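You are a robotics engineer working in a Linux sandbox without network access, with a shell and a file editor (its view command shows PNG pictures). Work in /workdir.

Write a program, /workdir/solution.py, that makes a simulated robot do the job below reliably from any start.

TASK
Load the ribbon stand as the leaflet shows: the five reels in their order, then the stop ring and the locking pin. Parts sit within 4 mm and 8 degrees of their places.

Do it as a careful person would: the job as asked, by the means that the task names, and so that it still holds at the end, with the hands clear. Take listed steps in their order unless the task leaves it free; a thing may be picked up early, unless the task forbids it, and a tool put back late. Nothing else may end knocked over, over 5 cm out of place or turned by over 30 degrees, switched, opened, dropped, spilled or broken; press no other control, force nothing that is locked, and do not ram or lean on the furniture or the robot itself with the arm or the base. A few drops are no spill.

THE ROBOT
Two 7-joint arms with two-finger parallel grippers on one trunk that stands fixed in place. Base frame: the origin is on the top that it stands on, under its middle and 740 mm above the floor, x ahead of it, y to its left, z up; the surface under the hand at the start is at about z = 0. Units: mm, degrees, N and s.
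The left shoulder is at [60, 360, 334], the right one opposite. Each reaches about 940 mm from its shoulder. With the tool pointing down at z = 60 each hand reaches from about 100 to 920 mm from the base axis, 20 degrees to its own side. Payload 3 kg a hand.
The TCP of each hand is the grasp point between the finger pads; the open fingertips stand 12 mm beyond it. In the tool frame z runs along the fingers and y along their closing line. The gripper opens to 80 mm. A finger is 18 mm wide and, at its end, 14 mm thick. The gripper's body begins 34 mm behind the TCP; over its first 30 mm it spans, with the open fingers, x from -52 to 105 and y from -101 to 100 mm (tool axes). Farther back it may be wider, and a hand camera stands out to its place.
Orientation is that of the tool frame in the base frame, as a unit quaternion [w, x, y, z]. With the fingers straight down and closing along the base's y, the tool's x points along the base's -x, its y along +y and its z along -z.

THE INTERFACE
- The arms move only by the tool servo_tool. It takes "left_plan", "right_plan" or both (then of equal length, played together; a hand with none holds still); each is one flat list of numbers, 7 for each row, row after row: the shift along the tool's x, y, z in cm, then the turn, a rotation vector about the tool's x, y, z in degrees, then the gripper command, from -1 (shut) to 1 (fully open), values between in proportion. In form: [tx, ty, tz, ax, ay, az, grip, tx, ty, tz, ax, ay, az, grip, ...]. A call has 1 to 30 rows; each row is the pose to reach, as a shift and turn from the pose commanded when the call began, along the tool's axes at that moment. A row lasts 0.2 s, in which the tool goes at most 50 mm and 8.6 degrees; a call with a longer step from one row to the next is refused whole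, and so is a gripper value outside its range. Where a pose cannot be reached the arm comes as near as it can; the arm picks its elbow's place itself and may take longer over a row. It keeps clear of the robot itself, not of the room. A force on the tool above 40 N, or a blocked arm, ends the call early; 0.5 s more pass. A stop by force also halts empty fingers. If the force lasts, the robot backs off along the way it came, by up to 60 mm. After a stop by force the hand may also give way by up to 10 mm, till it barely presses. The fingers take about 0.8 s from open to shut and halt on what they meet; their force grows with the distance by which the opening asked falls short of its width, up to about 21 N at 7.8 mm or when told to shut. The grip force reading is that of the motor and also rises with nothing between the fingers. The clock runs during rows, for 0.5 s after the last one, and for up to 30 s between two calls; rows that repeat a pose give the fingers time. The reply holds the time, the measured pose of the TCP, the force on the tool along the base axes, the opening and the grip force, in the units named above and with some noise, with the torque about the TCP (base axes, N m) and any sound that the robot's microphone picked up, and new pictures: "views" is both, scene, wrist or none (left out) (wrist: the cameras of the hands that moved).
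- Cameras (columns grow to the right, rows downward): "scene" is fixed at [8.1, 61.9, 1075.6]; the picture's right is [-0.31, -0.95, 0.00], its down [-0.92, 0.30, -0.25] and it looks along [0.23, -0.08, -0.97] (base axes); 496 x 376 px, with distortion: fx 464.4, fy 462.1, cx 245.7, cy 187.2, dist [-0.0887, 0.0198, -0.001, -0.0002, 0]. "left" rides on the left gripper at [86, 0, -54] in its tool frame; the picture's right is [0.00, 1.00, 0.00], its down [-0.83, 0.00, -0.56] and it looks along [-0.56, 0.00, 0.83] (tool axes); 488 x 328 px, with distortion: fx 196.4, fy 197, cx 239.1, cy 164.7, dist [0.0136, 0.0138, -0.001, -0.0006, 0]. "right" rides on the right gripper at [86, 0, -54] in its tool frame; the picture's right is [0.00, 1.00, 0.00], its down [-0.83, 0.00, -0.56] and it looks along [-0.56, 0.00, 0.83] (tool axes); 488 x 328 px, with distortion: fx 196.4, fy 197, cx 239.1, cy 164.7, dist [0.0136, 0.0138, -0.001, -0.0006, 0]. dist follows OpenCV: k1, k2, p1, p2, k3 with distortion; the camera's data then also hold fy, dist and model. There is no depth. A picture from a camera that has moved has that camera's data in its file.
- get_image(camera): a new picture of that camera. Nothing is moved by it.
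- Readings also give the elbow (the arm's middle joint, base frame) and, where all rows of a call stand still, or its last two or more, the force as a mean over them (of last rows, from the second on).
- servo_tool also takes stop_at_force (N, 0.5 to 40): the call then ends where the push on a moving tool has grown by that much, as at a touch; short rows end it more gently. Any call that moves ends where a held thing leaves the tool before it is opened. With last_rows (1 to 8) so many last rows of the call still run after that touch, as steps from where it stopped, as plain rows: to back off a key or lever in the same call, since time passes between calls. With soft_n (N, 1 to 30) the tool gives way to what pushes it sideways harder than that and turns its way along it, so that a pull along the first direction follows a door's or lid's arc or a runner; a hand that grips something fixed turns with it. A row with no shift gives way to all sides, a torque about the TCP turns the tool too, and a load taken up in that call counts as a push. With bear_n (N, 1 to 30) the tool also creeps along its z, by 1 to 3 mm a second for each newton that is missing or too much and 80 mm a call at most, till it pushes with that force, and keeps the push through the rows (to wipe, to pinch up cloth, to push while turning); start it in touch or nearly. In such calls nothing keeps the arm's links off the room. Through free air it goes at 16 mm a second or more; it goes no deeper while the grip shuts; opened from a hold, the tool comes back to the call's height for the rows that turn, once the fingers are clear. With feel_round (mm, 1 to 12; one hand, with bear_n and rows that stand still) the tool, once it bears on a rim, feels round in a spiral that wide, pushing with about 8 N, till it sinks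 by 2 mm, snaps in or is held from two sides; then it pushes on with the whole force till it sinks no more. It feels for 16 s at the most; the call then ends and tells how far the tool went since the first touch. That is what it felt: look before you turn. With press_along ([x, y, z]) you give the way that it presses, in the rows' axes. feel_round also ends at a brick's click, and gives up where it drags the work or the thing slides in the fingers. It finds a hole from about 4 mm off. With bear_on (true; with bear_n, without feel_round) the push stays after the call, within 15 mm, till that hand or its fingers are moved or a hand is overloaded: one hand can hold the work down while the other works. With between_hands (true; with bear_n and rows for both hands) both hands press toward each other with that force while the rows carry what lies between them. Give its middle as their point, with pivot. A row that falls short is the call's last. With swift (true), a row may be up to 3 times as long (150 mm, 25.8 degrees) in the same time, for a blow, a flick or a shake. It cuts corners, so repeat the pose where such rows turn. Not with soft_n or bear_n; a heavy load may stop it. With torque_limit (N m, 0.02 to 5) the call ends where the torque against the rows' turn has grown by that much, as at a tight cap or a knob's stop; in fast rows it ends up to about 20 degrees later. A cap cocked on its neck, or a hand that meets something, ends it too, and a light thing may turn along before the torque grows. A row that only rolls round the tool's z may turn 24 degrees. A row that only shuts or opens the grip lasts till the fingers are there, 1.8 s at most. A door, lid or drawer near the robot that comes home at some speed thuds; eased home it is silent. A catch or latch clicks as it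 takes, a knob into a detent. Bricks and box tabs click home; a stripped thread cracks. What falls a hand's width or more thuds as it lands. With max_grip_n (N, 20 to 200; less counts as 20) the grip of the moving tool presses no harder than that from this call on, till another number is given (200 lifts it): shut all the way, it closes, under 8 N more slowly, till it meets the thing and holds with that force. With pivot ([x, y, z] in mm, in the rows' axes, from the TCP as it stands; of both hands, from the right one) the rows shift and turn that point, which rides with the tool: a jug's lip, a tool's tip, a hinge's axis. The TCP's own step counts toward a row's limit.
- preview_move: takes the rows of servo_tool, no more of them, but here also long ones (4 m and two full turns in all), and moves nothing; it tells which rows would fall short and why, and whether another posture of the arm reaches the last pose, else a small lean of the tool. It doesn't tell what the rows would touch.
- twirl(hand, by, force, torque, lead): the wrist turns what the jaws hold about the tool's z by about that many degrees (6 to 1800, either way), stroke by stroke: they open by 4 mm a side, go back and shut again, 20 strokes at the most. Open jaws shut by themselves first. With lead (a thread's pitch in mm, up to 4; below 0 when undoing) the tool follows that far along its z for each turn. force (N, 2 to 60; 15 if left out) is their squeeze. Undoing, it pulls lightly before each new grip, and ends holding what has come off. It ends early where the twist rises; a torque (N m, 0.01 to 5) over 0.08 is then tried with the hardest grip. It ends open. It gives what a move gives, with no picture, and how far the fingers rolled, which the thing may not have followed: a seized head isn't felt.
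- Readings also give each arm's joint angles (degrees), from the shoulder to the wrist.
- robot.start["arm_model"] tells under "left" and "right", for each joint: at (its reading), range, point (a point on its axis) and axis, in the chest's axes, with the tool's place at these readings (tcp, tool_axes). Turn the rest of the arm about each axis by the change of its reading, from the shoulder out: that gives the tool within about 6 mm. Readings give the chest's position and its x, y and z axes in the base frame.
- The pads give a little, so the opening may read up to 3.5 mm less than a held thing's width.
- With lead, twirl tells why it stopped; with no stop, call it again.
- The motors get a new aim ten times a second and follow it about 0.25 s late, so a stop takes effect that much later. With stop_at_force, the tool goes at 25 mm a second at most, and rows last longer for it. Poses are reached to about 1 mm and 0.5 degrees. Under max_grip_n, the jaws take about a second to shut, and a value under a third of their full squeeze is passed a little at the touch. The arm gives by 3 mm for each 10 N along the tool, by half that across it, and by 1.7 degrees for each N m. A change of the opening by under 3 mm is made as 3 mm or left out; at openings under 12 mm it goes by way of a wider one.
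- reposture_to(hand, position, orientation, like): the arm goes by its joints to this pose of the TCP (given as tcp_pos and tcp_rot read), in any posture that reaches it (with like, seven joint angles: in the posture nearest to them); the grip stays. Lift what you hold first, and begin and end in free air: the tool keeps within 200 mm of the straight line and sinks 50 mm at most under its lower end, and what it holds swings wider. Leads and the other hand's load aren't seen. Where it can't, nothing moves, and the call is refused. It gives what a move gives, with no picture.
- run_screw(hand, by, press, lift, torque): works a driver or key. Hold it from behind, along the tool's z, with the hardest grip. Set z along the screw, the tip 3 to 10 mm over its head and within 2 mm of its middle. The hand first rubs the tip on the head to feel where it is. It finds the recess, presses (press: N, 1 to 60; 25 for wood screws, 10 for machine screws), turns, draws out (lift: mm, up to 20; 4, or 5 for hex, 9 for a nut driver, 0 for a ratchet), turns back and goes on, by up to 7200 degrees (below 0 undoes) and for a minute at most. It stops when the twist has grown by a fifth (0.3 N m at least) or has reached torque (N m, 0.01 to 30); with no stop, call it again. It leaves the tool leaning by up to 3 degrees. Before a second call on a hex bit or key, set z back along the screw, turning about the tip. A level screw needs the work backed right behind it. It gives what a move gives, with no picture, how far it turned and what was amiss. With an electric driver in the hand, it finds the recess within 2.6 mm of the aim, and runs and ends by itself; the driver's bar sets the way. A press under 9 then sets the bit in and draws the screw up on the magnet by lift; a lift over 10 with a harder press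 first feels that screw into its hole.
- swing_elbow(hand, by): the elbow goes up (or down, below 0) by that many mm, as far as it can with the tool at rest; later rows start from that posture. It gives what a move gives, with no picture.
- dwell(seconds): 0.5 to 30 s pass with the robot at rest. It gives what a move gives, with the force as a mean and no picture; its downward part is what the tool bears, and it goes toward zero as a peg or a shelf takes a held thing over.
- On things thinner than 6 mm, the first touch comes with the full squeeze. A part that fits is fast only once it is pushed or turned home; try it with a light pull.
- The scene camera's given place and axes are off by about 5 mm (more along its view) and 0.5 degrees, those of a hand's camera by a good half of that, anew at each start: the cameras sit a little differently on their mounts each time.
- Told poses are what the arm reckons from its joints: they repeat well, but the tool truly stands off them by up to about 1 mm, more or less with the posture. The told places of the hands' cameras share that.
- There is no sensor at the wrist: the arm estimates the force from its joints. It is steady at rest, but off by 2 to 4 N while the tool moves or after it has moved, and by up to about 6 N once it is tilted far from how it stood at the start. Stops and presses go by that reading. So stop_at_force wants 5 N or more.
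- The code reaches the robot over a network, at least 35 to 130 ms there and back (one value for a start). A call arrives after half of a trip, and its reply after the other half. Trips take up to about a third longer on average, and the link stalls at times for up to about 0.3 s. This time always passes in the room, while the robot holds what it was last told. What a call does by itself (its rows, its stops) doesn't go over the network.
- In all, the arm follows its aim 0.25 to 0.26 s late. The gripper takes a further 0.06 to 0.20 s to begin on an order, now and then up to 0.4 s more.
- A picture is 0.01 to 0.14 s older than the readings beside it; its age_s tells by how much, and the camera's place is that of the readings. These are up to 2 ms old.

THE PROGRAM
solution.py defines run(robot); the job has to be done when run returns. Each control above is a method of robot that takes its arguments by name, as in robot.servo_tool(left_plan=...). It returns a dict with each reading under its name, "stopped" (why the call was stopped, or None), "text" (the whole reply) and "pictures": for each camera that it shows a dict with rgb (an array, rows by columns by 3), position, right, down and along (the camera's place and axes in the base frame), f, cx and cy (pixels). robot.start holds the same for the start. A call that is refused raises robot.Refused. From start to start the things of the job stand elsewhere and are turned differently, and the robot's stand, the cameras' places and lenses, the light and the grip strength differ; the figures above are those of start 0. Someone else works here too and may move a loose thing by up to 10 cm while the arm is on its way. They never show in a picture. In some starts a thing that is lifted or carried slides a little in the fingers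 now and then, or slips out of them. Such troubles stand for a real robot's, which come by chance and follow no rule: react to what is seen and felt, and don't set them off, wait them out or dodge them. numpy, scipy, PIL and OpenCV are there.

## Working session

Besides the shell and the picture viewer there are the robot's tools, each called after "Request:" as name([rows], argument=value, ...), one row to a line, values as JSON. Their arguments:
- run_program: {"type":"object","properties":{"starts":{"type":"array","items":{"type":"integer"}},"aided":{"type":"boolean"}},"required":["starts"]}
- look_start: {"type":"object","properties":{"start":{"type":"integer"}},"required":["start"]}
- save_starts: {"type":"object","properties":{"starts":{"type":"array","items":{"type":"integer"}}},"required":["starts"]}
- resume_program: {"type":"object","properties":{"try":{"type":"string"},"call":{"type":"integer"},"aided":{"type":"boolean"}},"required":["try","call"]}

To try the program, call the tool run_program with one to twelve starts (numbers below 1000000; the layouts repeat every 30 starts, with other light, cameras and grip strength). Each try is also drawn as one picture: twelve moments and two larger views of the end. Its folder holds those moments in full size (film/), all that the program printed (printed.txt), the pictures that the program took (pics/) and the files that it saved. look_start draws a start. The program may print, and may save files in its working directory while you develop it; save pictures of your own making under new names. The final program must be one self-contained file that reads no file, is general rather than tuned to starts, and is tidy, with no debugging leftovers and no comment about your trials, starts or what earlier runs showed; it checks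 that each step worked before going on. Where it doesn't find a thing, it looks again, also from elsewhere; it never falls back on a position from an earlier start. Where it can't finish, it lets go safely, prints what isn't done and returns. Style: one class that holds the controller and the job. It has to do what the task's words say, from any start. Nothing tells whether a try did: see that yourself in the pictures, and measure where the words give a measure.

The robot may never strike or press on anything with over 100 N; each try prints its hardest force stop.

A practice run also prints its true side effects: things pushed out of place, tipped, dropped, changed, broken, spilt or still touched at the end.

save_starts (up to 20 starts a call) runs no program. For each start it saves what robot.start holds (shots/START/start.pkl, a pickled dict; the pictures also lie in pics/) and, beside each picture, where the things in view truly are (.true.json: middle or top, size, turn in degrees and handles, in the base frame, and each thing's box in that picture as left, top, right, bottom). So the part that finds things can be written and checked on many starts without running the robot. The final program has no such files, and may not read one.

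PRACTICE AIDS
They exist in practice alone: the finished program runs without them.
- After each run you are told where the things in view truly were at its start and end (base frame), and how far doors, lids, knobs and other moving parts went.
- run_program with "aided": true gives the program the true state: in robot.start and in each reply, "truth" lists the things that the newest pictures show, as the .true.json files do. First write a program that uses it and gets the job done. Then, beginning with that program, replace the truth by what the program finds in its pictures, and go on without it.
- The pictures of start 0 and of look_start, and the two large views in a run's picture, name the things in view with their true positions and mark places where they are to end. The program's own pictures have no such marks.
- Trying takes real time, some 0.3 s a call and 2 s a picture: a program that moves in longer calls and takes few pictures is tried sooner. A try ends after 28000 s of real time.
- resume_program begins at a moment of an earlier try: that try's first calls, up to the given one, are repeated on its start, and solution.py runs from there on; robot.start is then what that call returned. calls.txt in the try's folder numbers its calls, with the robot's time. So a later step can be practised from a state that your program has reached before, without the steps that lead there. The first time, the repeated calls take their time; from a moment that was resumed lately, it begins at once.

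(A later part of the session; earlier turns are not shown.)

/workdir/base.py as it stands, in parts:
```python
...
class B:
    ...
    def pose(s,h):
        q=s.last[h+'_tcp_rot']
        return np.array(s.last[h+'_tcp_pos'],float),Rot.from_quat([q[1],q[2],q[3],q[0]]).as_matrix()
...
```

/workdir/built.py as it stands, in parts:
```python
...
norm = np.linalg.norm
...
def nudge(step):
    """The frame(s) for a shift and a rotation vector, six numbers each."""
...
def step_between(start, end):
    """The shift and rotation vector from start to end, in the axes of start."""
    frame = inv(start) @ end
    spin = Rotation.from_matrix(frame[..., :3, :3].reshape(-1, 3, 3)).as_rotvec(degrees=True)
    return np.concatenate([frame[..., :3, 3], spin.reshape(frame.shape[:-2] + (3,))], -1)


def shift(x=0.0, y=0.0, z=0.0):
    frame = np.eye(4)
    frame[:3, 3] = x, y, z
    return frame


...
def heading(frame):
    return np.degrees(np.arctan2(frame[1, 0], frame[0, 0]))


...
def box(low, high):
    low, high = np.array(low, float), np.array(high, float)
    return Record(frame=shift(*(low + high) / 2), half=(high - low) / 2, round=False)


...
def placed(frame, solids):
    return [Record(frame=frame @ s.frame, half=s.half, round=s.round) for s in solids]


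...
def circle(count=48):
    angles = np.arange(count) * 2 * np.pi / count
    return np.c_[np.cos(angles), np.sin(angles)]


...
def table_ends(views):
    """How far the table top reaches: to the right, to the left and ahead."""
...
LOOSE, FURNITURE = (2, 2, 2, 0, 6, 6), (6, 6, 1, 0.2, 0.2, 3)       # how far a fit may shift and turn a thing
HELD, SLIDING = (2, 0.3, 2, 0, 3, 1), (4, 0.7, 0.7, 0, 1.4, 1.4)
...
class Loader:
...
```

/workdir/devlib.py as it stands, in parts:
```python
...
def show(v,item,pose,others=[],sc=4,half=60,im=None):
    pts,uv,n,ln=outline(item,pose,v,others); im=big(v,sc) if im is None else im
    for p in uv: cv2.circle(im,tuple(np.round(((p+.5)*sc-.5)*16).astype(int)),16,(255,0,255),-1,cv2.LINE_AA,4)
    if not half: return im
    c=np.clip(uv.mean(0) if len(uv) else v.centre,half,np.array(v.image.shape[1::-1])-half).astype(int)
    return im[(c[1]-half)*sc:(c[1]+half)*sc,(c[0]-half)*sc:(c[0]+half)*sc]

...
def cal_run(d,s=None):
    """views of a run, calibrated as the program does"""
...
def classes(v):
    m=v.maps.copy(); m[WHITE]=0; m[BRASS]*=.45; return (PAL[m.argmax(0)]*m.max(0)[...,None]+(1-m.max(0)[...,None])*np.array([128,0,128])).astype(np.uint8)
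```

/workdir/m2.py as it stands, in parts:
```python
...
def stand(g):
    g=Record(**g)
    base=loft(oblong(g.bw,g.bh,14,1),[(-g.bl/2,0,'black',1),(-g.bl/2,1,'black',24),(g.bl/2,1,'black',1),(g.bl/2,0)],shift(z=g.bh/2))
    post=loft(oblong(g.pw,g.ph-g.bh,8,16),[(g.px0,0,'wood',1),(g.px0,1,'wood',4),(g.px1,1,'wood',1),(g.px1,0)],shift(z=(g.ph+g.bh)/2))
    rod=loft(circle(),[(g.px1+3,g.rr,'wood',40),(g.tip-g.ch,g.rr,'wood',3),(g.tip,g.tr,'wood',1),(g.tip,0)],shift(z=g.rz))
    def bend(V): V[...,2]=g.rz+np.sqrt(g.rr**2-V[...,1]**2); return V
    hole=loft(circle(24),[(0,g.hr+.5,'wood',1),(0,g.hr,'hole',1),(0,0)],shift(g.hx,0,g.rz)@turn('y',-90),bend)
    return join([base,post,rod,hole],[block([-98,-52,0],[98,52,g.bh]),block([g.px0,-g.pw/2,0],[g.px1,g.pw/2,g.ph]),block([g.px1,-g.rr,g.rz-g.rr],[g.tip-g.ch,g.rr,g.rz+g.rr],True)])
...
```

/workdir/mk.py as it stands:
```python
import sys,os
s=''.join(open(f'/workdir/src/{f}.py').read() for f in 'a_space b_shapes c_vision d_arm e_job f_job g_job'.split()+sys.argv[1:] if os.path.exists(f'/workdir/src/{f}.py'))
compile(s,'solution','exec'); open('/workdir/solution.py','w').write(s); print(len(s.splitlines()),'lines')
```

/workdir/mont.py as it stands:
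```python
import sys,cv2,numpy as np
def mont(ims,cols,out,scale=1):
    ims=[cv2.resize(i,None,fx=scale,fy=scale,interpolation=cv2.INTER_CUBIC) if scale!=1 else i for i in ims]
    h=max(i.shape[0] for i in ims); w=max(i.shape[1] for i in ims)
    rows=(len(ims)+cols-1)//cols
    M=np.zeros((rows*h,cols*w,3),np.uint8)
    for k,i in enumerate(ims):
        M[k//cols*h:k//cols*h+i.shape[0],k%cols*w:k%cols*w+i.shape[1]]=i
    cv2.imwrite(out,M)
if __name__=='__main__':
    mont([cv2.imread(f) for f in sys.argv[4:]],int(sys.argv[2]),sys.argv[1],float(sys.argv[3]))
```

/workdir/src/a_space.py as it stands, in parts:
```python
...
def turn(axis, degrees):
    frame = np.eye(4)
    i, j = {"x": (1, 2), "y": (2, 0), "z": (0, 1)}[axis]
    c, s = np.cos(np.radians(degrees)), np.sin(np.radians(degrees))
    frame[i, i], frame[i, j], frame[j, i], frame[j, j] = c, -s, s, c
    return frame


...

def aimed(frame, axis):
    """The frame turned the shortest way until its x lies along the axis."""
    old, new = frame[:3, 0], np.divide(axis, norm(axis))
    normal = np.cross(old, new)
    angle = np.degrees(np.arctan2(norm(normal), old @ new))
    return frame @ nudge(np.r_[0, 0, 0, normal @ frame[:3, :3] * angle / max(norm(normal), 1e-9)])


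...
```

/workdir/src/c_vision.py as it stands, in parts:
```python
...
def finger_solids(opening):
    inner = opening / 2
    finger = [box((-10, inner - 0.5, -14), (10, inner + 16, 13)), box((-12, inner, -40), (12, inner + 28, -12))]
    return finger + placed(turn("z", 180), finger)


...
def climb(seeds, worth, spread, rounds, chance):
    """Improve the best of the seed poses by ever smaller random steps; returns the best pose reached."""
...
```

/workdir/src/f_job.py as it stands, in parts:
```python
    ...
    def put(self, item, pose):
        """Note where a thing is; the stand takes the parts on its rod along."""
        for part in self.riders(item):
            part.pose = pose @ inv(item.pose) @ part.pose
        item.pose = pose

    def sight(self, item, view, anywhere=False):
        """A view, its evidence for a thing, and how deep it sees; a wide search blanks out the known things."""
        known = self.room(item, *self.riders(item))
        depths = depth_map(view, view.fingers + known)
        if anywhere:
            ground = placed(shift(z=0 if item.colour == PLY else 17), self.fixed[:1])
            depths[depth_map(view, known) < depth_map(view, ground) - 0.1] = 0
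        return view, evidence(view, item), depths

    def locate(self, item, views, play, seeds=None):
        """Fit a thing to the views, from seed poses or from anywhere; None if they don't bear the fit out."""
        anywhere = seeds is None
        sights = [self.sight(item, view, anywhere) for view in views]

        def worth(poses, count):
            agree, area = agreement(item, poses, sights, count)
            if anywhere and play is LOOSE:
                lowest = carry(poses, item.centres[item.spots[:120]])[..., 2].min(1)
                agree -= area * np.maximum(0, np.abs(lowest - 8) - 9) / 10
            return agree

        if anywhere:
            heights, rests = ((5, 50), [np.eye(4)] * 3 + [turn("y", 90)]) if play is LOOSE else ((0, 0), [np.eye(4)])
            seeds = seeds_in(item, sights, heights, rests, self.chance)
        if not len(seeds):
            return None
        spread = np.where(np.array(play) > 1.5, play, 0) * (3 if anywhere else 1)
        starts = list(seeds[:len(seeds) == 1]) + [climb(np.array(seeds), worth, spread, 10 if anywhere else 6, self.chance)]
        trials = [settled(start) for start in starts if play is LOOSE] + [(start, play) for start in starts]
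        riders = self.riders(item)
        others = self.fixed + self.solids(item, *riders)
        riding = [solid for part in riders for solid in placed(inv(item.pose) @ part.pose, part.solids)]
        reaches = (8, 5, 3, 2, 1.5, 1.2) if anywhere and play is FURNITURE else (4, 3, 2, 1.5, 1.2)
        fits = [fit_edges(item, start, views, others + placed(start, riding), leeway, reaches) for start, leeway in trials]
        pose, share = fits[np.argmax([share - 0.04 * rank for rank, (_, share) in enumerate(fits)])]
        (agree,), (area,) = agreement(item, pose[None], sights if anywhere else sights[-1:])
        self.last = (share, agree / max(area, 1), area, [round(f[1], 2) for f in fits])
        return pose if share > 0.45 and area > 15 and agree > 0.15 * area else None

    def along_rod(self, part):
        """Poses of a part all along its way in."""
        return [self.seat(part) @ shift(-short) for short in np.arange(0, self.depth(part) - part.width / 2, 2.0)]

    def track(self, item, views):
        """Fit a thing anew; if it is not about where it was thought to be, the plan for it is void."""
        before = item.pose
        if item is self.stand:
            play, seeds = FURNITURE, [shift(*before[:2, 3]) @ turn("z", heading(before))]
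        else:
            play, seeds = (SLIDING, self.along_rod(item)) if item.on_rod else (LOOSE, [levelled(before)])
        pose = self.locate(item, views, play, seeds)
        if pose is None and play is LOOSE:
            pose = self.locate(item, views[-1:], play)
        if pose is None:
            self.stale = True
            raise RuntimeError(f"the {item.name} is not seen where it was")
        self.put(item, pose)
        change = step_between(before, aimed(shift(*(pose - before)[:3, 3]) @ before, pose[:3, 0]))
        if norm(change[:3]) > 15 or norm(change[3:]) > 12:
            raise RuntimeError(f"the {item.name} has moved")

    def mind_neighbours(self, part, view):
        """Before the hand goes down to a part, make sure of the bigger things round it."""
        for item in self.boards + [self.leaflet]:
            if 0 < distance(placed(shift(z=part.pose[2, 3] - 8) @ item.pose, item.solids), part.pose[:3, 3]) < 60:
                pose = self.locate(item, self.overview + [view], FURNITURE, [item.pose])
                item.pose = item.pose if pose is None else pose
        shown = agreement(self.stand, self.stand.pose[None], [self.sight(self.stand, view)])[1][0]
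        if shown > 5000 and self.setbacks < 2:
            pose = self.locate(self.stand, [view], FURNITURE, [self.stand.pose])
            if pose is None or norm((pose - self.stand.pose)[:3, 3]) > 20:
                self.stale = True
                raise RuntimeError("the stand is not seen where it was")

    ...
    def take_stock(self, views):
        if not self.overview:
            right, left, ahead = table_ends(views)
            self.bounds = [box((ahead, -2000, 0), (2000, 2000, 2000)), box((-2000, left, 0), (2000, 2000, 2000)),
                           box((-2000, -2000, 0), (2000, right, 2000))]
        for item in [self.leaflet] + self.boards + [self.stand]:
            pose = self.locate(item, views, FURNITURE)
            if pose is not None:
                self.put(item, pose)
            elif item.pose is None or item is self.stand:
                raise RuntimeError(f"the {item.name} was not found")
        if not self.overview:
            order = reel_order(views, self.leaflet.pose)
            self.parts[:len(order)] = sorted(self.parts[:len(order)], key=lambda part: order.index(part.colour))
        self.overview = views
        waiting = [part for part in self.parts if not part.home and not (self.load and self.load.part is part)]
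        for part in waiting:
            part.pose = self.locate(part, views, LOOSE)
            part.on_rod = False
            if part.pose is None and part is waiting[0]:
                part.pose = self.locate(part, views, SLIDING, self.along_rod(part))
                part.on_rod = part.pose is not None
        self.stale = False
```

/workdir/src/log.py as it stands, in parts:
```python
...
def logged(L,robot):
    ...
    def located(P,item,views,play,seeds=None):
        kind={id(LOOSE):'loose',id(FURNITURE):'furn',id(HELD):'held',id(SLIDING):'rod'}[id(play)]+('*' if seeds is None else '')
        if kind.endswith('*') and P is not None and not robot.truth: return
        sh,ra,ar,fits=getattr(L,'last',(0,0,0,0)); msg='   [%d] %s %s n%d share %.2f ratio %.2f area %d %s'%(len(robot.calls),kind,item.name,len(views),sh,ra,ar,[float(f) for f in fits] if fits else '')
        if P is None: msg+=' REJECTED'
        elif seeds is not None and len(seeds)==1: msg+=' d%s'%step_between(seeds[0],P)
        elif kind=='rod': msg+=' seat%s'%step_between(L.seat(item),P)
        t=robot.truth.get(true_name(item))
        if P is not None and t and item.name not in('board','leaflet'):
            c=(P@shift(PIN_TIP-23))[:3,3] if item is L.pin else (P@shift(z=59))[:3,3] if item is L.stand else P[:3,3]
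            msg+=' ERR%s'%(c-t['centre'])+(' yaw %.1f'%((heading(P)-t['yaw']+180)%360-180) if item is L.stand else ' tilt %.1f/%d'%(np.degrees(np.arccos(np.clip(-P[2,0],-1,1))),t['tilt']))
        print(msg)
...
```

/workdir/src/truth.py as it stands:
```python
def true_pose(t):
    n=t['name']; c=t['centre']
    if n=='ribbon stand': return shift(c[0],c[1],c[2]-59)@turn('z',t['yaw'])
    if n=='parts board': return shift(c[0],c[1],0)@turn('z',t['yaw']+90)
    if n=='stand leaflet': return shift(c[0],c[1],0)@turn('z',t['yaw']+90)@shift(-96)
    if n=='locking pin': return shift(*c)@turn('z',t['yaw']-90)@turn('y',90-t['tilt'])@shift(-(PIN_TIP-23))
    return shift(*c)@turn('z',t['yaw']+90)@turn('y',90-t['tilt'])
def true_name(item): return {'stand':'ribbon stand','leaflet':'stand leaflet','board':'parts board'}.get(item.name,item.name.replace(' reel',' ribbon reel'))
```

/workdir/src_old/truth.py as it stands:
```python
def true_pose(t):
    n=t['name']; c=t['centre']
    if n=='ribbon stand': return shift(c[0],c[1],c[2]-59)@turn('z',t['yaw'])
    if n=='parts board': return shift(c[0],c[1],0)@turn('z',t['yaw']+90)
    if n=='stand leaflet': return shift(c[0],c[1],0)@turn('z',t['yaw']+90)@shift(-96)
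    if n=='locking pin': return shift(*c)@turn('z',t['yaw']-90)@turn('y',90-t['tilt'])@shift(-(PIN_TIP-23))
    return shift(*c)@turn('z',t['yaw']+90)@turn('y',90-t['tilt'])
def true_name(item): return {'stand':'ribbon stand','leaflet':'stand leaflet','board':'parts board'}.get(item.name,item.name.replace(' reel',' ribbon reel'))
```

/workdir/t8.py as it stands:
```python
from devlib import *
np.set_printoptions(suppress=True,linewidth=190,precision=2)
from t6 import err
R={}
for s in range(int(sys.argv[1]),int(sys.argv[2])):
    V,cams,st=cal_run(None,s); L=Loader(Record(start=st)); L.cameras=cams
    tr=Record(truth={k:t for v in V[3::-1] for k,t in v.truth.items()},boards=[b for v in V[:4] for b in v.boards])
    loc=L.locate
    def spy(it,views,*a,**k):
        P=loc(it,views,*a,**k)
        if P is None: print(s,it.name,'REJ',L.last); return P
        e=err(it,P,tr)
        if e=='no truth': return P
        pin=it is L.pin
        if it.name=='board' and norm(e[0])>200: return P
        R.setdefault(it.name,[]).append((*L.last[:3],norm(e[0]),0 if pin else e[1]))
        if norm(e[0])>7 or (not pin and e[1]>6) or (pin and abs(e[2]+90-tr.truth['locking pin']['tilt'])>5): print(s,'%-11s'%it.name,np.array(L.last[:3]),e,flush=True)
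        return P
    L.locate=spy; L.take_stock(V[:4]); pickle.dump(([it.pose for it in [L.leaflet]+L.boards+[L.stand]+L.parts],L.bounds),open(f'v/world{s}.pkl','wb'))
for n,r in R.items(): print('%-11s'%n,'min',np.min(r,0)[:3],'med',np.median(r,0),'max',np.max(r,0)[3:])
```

View /workdir/v/a.png

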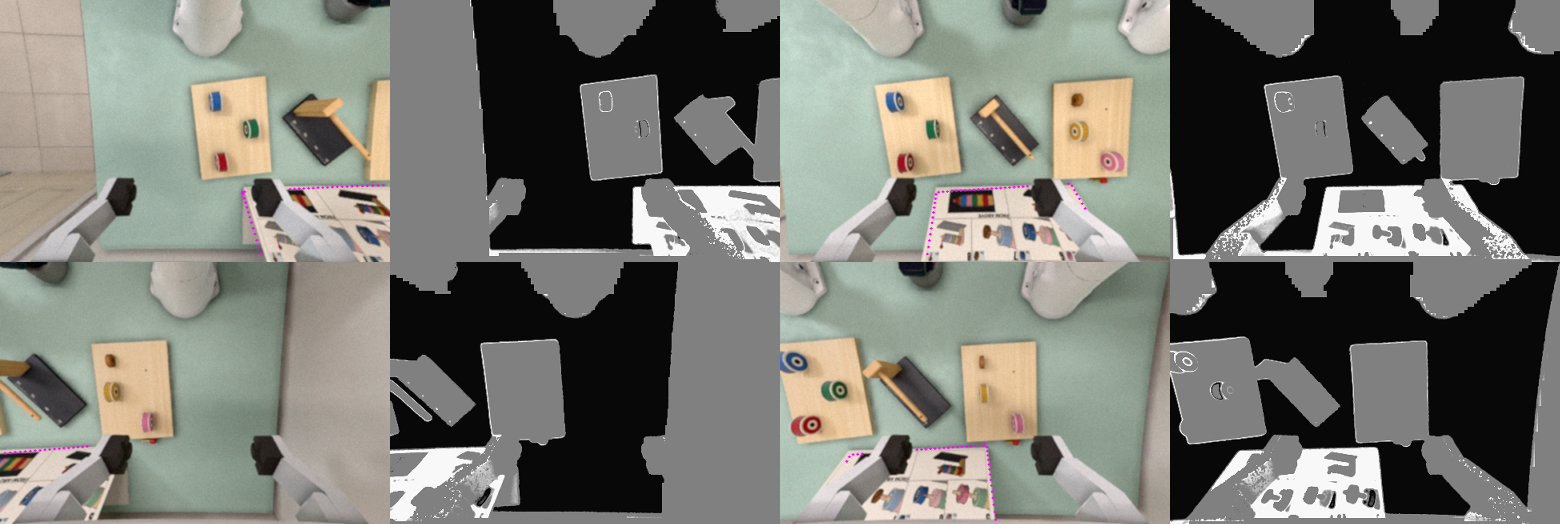

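```bash
cd /workdir && python3 - <<'EOF'
p='/workdir/src/f_job.py'; s=open(p).read()
s=s.replace('''        spread = np.where(np.array(play) > 1.5, play, 0) * (3 if anywhere else 1)
        starts = list(seeds[:len(seeds) == 1]) + [climb(np.array(seeds), worth, spread, 10 if anywhere else 6, self.chance)]
''','''        spread = np.where(np.array(play) > 1.5, play, 0)
        if anywhere:
            starts = [climb(some, worth, 3 * spread, 10, self.chance) for some in (seeds[::2], seeds[1::2])]
        else:
            starts = seeds[:len(seeds) == 1] + [climb(np.array(seeds), worth, spread, 6, self.chance)]
''').replace("if not len(seeds):","if len(seeds) < 1 + anywhere:")
open(p,'w').write(s)
p='/workdir/src/c_vision.py'; s=open(p).read()
s=s.replace("box((-12, inner, -40), (12, inner + 28, -12))]","box((-12, inner, -40), (12, inner + 28, -12)),\n              box((-17, inner - 1, -60), (17, inner + 42, -27))]")
open(p,'w').write(s)
EOF
export OMP_NUM_THREADS=1 OPENBLAS_NUM_THREADS=1
(python3 t8.py 30 45 > v/o1.txt 2>&1 &  python3 t8.py 45 60 > v/o2.txt 2>&1; wait); cat v/o1.txt v/o2.txt
cat > t9.py <<'EOF'
from devlib import *
np.set_printoptions(suppress=True,linewidth=190,precision=2)
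R={}
for s in range(int(sys.argv[1]),int(sys.argv[2])):
    V,cams,st=cal_run(None,s); L=Loader(Record(start=st)); L.cameras=cams
    P,L.bounds=pickle.load(open(f'v/world{s}.pkl','rb')); items=[L.leaflet]+L.boards+[L.stand]+L.parts
    for it,p in zip(items,P): it.pose=p
    base=L.fixed
    for it in L.parts:
        h=it.radius+8+20*(it is L.pin)
        L.fixed=base+placed(shift(*it.pose[:3,3]),[box((-h,-h,-h),(h,h,h))]); L.last=(0,0,0)
        r=L.locate(it,V[:4],LOOSE); R.setdefault(it.name,[]).append(L.last[:3])
        if r is not None: print(s,it.name,'FALSE',np.array(L.last[:3]),r[:3,3],it.pose[:3,3])
        L.fixed=base; L.last=(0,0,0)
        r=L.locate(it,V[:4],SLIDING,L.along_rod(it)); R.setdefault(it.name+' rod',[]).append(L.last[:3])
        if r is not None: print(s,it.name,'FALSE rod',np.array(L.last[:3]))
    if len(V)>5:
        for k in range(3):
            Q=L.stand.pose@nudge(np.r_[L.chance.uniform(30,90)*circle()[L.chance.integers(48)],0,0,0,L.chance.uniform(-10,10)])
            r=L.locate(L.stand,[V[4+k%2]],FURNITURE,[Q]); 
            if r is not None and s not in (35,44,48,55):
                d=step_between(L.stand.pose,r)
                if norm(d[:3])>5: print(s,'stand FALSE',np.array(L.last[:3]),d)
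for n,r in R.items(): print('%-16s'%n,'max',np.max(r,0),'sum',np.max(np.sum(np.array(r)[:,:2],1)).round(2))
EOF
(python3 t9.py 30 38 > v/o1.txt 2>&1 &  python3 t9.py 45 53 > v/o2.txt 2>&1; wait); cat v/o1.txt v/o2.txt
```

```text
30 locking pin [  0.84   0.57 245.74] (array([-0.99, -7.96, -1.46]), -19, 0)
37 locking pin [  0.65   0.74 275.12] (array([-1.78, -6.67,  1.17]), -23, 0)
43 gold reel   [  0.52   0.55 839.89] (array([-1.14,  2.59, -7.03]), 0.2)
43 pink reel   [  0.75   0.56 958.14] (array([-4.14, -0.96,  1.67]), 9.1)
leaflet     min [    0.64     0.58 30299.16] med [    0.86     0.67 32119.49     1.84     0.2 ] max [2.81 0.6 ]
board       min [    0.73     0.65 28881.73] med [    0.87     0.86 34702.46     1.73     0.2 ] max [3.67 0.6 ]
stand       min [    0.79     0.67 19415.54] med [    0.9      0.75 21181.6      1.95     0.3 ] max [3.15 0.8 ]
red reel    min [  0.62   0.4  926.11] med [   0.74    0.5  1334.25    3.03    0.5 ] max [6.12 2.9 ]
gold reel   min [  0.52   0.36 839.89] med [   0.76    0.42 1800.08    1.46    0.5 ] max [7.58 1.7 ]
green reel  min [   0.55    0.3  1597.22] med [   0.74    0.38 1708.82    2.53    0.3 ] max [3.65 1.  ]
pink reel   min [  0.61   0.24 958.14] med [   0.76    0.41 1331.86    2.18    0.4 ] max [4.57 9.1 ]
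blue reel   min [  0.55   0.37 986.37] med [   0.71    0.49 1079.5     2.26    0.5 ] max [3.91 1.7 ]
stop ring   min [  0.65   0.64 465.7 ] med [  0.82   0.74 670.84   1.71   0.6 ] max [3.48 1.5 ]
locking pin min [  0.64   0.57 245.  ] med [  0.85   0.72 305.35   2.99   0.  ] max [8.15 0.  ]
56 red reel    [   0.51    0.39 1265.27] (array([-3.44,  0.69,  8.52]), 0.2)
56 gold reel REJ (np.float64(0.4517543859649123), np.float64(-0.2189451316949306), np.float64(287.0436217486776), [np.float64(0.45), np.float64(0.48), np.float64(0.42), np.float64(0.51)])
56 pink reel REJ (np.float64(0.6016042780748663), np.float64(0.34075572216943145), np.float64(1741.09713518329), [np.float64(0.6), np.float64(0.61), np.float64(0.6), np.float64(0.6)])
56 stop ring REJ (0.0, np.float64(0.0), np.float64(0.0), [0.0, 0.0, 0.0, 0.0])
57 leaflet     [    0.47     0.64 36703.77] (array([ 7.03, -2.05,  1.1 ]), 2.6)
leaflet     min [    0.47     0.56 28966.73] med [    0.77     0.67 31075.59     2.83     0.3 ] max [7.4 2.6]
board       min [    0.58     0.7  29523.47] med [    0.87     0.87 35120.39     2.32     0.3 ] max [5.21 0.6 ]
stand       min [    0.52     0.69 18325.75] med [    0.87     0.76 21295.6      2.24     0.4 ] max [3.8 0.8]
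red reel    min [  0.51   0.39 956.2 ] med [   0.73    0.51 1265.27    3.16    0.7 ] max [9.22 2.1 ]
gold reel   min [   0.53    0.27 1310.  ] med [   0.75    0.44 1761.25    1.66    0.5 ] max [3.31 2.5 ]
green reel  min [   0.55    0.31 1573.8 ] med [   0.68    0.42 1667.87    2.53    0.7 ] max [6.14 2.4 ]
pink reel   min [   0.61    0.25 1288.16] med [   0.76    0.39 1339.48    2.02    0.6 ] max [4.89 1.3 ]
blue reel   min [  0.58   0.31 999.01] med [   0.73    0.44 1213.      2.39    0.5 ] max [4.85 1.4 ]
stop ring   min [  0.64   0.58 475.67] med [  0.83   0.8  618.29   1.73   0.85] max [3.71 1.6 ]
locking pin min [  0.64   0.47 200.63] med [  0.82   0.7  295.93   2.84   0.  ] max [6.41 0.  ]
30 locking pin FALSE [ 0.48  0.2  76.14] [421.57 197.87  10.55] [433.32 271.63   8.54]
31 stand FALSE [    0.61     0.48 22958.35] [-12.15   1.51  -0.11  -0.13  -0.07   0.05]
33 stand FALSE [    0.49     0.61 18978.85] [-24.35  -0.09  -0.77   0.15   0.02   0.18]
34 locking pin FALSE [ 0.76  0.16 59.01] [401.91 196.37  10.04] [465.75 251.56  10.38]
34 stand FALSE [    0.62     0.75 19264.05] [ 6.95  0.49 -1.15  0.27 -0.02  0.2 ]
36 red reel FALSE [ 0.77  0.17 33.93] [385.54 210.16 -10.18] [ 432.71 -378.61   41.55]
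36 stand FALSE [    0.53     0.61 20803.59] [18.63  0.42 -1.62  0.19  0.04  0.01]
36 stand FALSE [    0.59     0.65 19449.97] [-16.55   0.32  -0.56   0.43   0.08   0.05]
37 locking pin FALSE [ 1.    0.24 90.53] [ 394.   -436.76   10.02] [262.82 225.67  11.16]
37 stand FALSE [    0.52     0.7  15920.7 ] [-29.9    0.92  -0.6    0.08  -0.07  -0.29]
red reel         max [  0.77   0.17 437.47] sum 0.94
red reel rod     max [  0.33  -0.45 777.77] sum -0.13
gold reel        max [  0.56   0.   840.1 ] sum 0.38
gold reel rod    max [  0.32  -0.25 664.62] sum 0.0
green reel       max [   0.55    0.   1090.54] sum 0.34
green reel rod   max [  0.23  -0.44 781.34] sum -0.22
pink reel        max [  0.27   0.   174.01] sum 0.0
pink reel rod    max [  0.16  -0.42 703.4 ] sum -0.27
blue reel        max [  0.34   0.   758.11] sum 0.0
blue reel rod    max [  0.15  -0.36 781.56] sum -0.22
stop ring        max [  0.64   0.   312.32] sum 0.41
stop ring rod    max [  0.38  -0.53 256.65] sum -0.2
locking pin      max [ 1.    0.24 98.08] sum 1.24
locking pin rod  max [  0.37  -0.34 195.18] sum 0.01
45 locking pin FALSE [ 0.56  0.23 93.94] [ 429.28 -344.74   13.72] [264.53 242.74  40.36]
46 locking pin FALSE [ 1.    0.25 46.55] [412.34 198.35   9.59] [496.09 321.9    9.23]
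46 stand FALSE [    0.58     0.73 19683.48] [ 7.85 -1.55 -1.47  0.13  0.01 -0.01]
48 locking pin FALSE [ 0.78  0.28 80.98] [426.57 149.04  11.56] [270.49 316.15   8.23]
49 blue reel FALSE [ 0.46  0.21 72.03] [ 552.96 -265.71   31.7 ] [ 264.22 -408.35   39.11]
51 stand FALSE [    0.49     0.39 14815.78] [-82.14   0.39  -0.28   0.03   0.02  -0.06]
red reel         max [  0.67  -0.12 674.03] sum 0.39
red reel rod     max [  0.33  -0.45 705.23] sum -0.12
gold reel        max [  0.59  -0.12 338.83] sum 0.37
gold reel rod    max [  0.28  -0.35 631.02] sum -0.07
green reel       max [  0.44   0.17 840.33] sum 0.54
green reel rod   max [  0.22  -0.44 768.81] sum -0.26
pink reel        max [  0.44   0.26 116.55] sum 0.7
pink reel rod    max [  0.22  -0.41 726.88] sum -0.25
blue reel        max [  0.46   0.21 856.25] sum 0.67
blue reel rod    max [  0.23  -0.2  791.74] sum -0.05
stop ring        max [  1.     0.   161.42] sum 1.0
stop ring rod    max [  0.32  -0.53 262.13] sum -0.25
locking pin      max [ 1.    0.28 97.33] sum 1.25
locking pin rod  max [  0.42  -0.48 197.28] sum -0.11
```

```bash
cd /workdir && export OMP_NUM_THREADS=1 OPENBLAS_NUM_THREADS=1; cat > p6.py <<'EOF'
from devlib import *
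np.set_printoptions(suppress=True,linewidth=190,precision=2)
s=int(sys.argv[1])
V,cams,st=cal_run(None,s); L=Loader(Record(start=st)); L.cameras=cams
views=V[:4]; print(table_ends(views))
P,L.bounds=pickle.load(open(f'v/world{s}.pkl','rb')); items=[L.leaflet]+L.boards+[L.stand]+L.parts
for it,p in zip(items,P):
    it.pose=p
    if p is not None: print(it.name,p[:3,3],heading(p))
ims=[]
for v in views:
    im=None
    for it in items:
        if it.pose is not None: im=show(v,it,it.pose,L.fixed,1,0,im)
    ims.append(im); ims.append(classes(v))
mont(ims,4,'v/a.png',.8)
EOF
python3 p6.py 56
```

```text
(np.float64(-740.0), np.float64(580.0), np.float64(720.0))
leaflet [520.5  -83.48   0.35] -0.11749869199271605
board [321.53 161.01   3.01] 179.6798995077803
board [ 354.6  -314.81   -2.81] -1.8777225655103449
stand [285.14 -71.3    3.02] 6.228497749093776
red reel [ 434.56 -362.31   47.52] -92.16354294565193
green reel [ 353.76 -272.02   44.35] 88.24465312802005
blue reel [ 268.36 -356.52   37.48] -91.9613647476375
locking pin [290.52 392.49  14.99] 88.01954691358684
```

View /workdir/v/a.png

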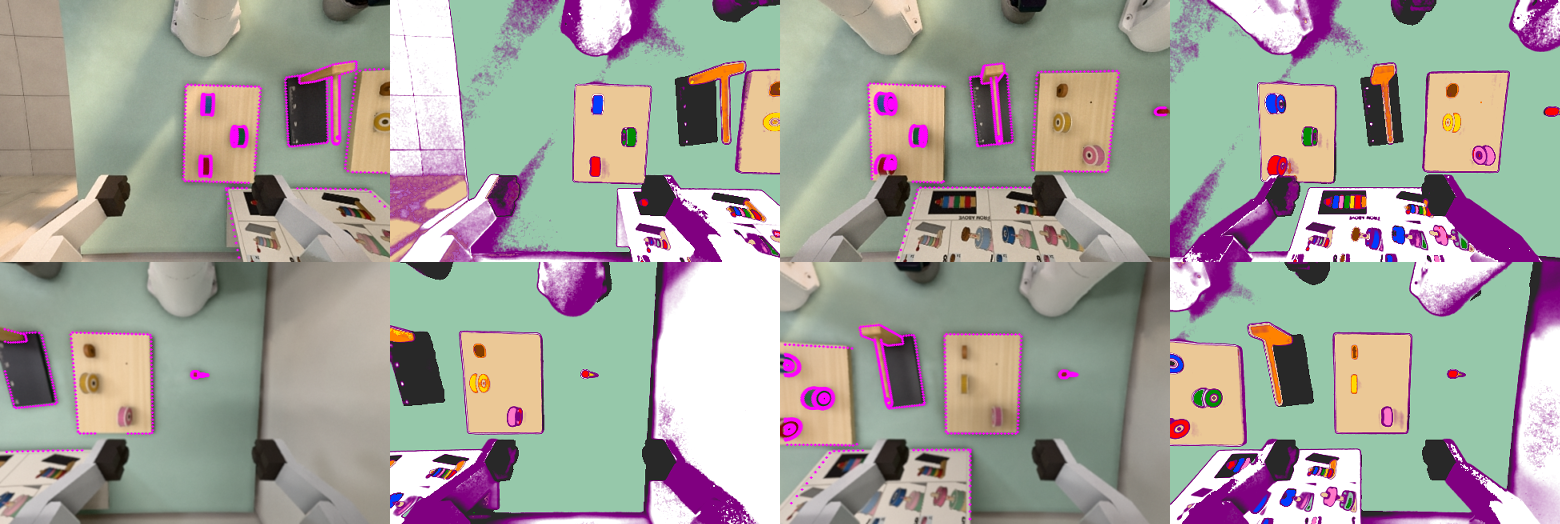

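```bash
cd /workdir && python3 - <<'EOF'
p='/workdir/src/a_space.py'; s=open(p).read()
s=s.replace('''def aimed(frame''','''def grounded(frame):
    """The frame set flat on the table."""
    return shift(*frame[:2, 3]) @ turn("z", heading(frame))


def aimed(frame''')
open(p,'w').write(s)
p='/workdir/src/f_job.py'; s=open(p).read()
s=s.replace("else 17)","else 22)")
s=s.replace("starts = seeds[:len(seeds) == 1] + [climb(np.array(seeds), worth, spread, 6, self.chance)]","starts = [seeds[0], climb(np.array(seeds), worth, spread, 7, self.chance)]")
s=s.replace("pose, share = fits[np.argmax([share - 0.04 * rank for rank, (_, share) in enumerate(fits)])]","pose, share = fits[np.argmax(np.array([share for _, share in fits]) - np.linspace(0, 0.1, len(fits)))]")
s=s.replace("return pose if share > 0.45 and area > 15 and agree > 0.15 * area else None","return pose if share > 0.42 and agree > 0.12 * area + 30 else None")
s=s.replace('''            play, seeds = FURNITURE, [shift(*before[:2, 3]) @ turn("z", heading(before))]
''','''            steps = self.chance.uniform(-1, 1, (300, 6)) * [110, 110, 0, 0, 0, 25] * np.linspace(0, 1, 300)[:, None] ** 0.5
            play, seeds = FURNITURE, grounded(before) @ nudge(steps)
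''')
s=s.replace("item.pose = item.pose if pose is None else pose","item.pose = item.pose if pose is None else grounded(pose)")
s=s.replace('''            if pose is not None:
                self.put(item, pose)
''','''            if pose is not None:
                self.put(item, grounded(pose))
''')
open(p,'w').write(s)
p='/workdir/src/log.py'; s=open(p).read()
s=s.replace("elif seeds is not None and len(seeds)==1: msg+=","elif seeds is not None and kind!='rod': msg+=")
open(p,'w').write(s)
EOF
python3 mk.py truth spy log
```

```text
1401 lines
```

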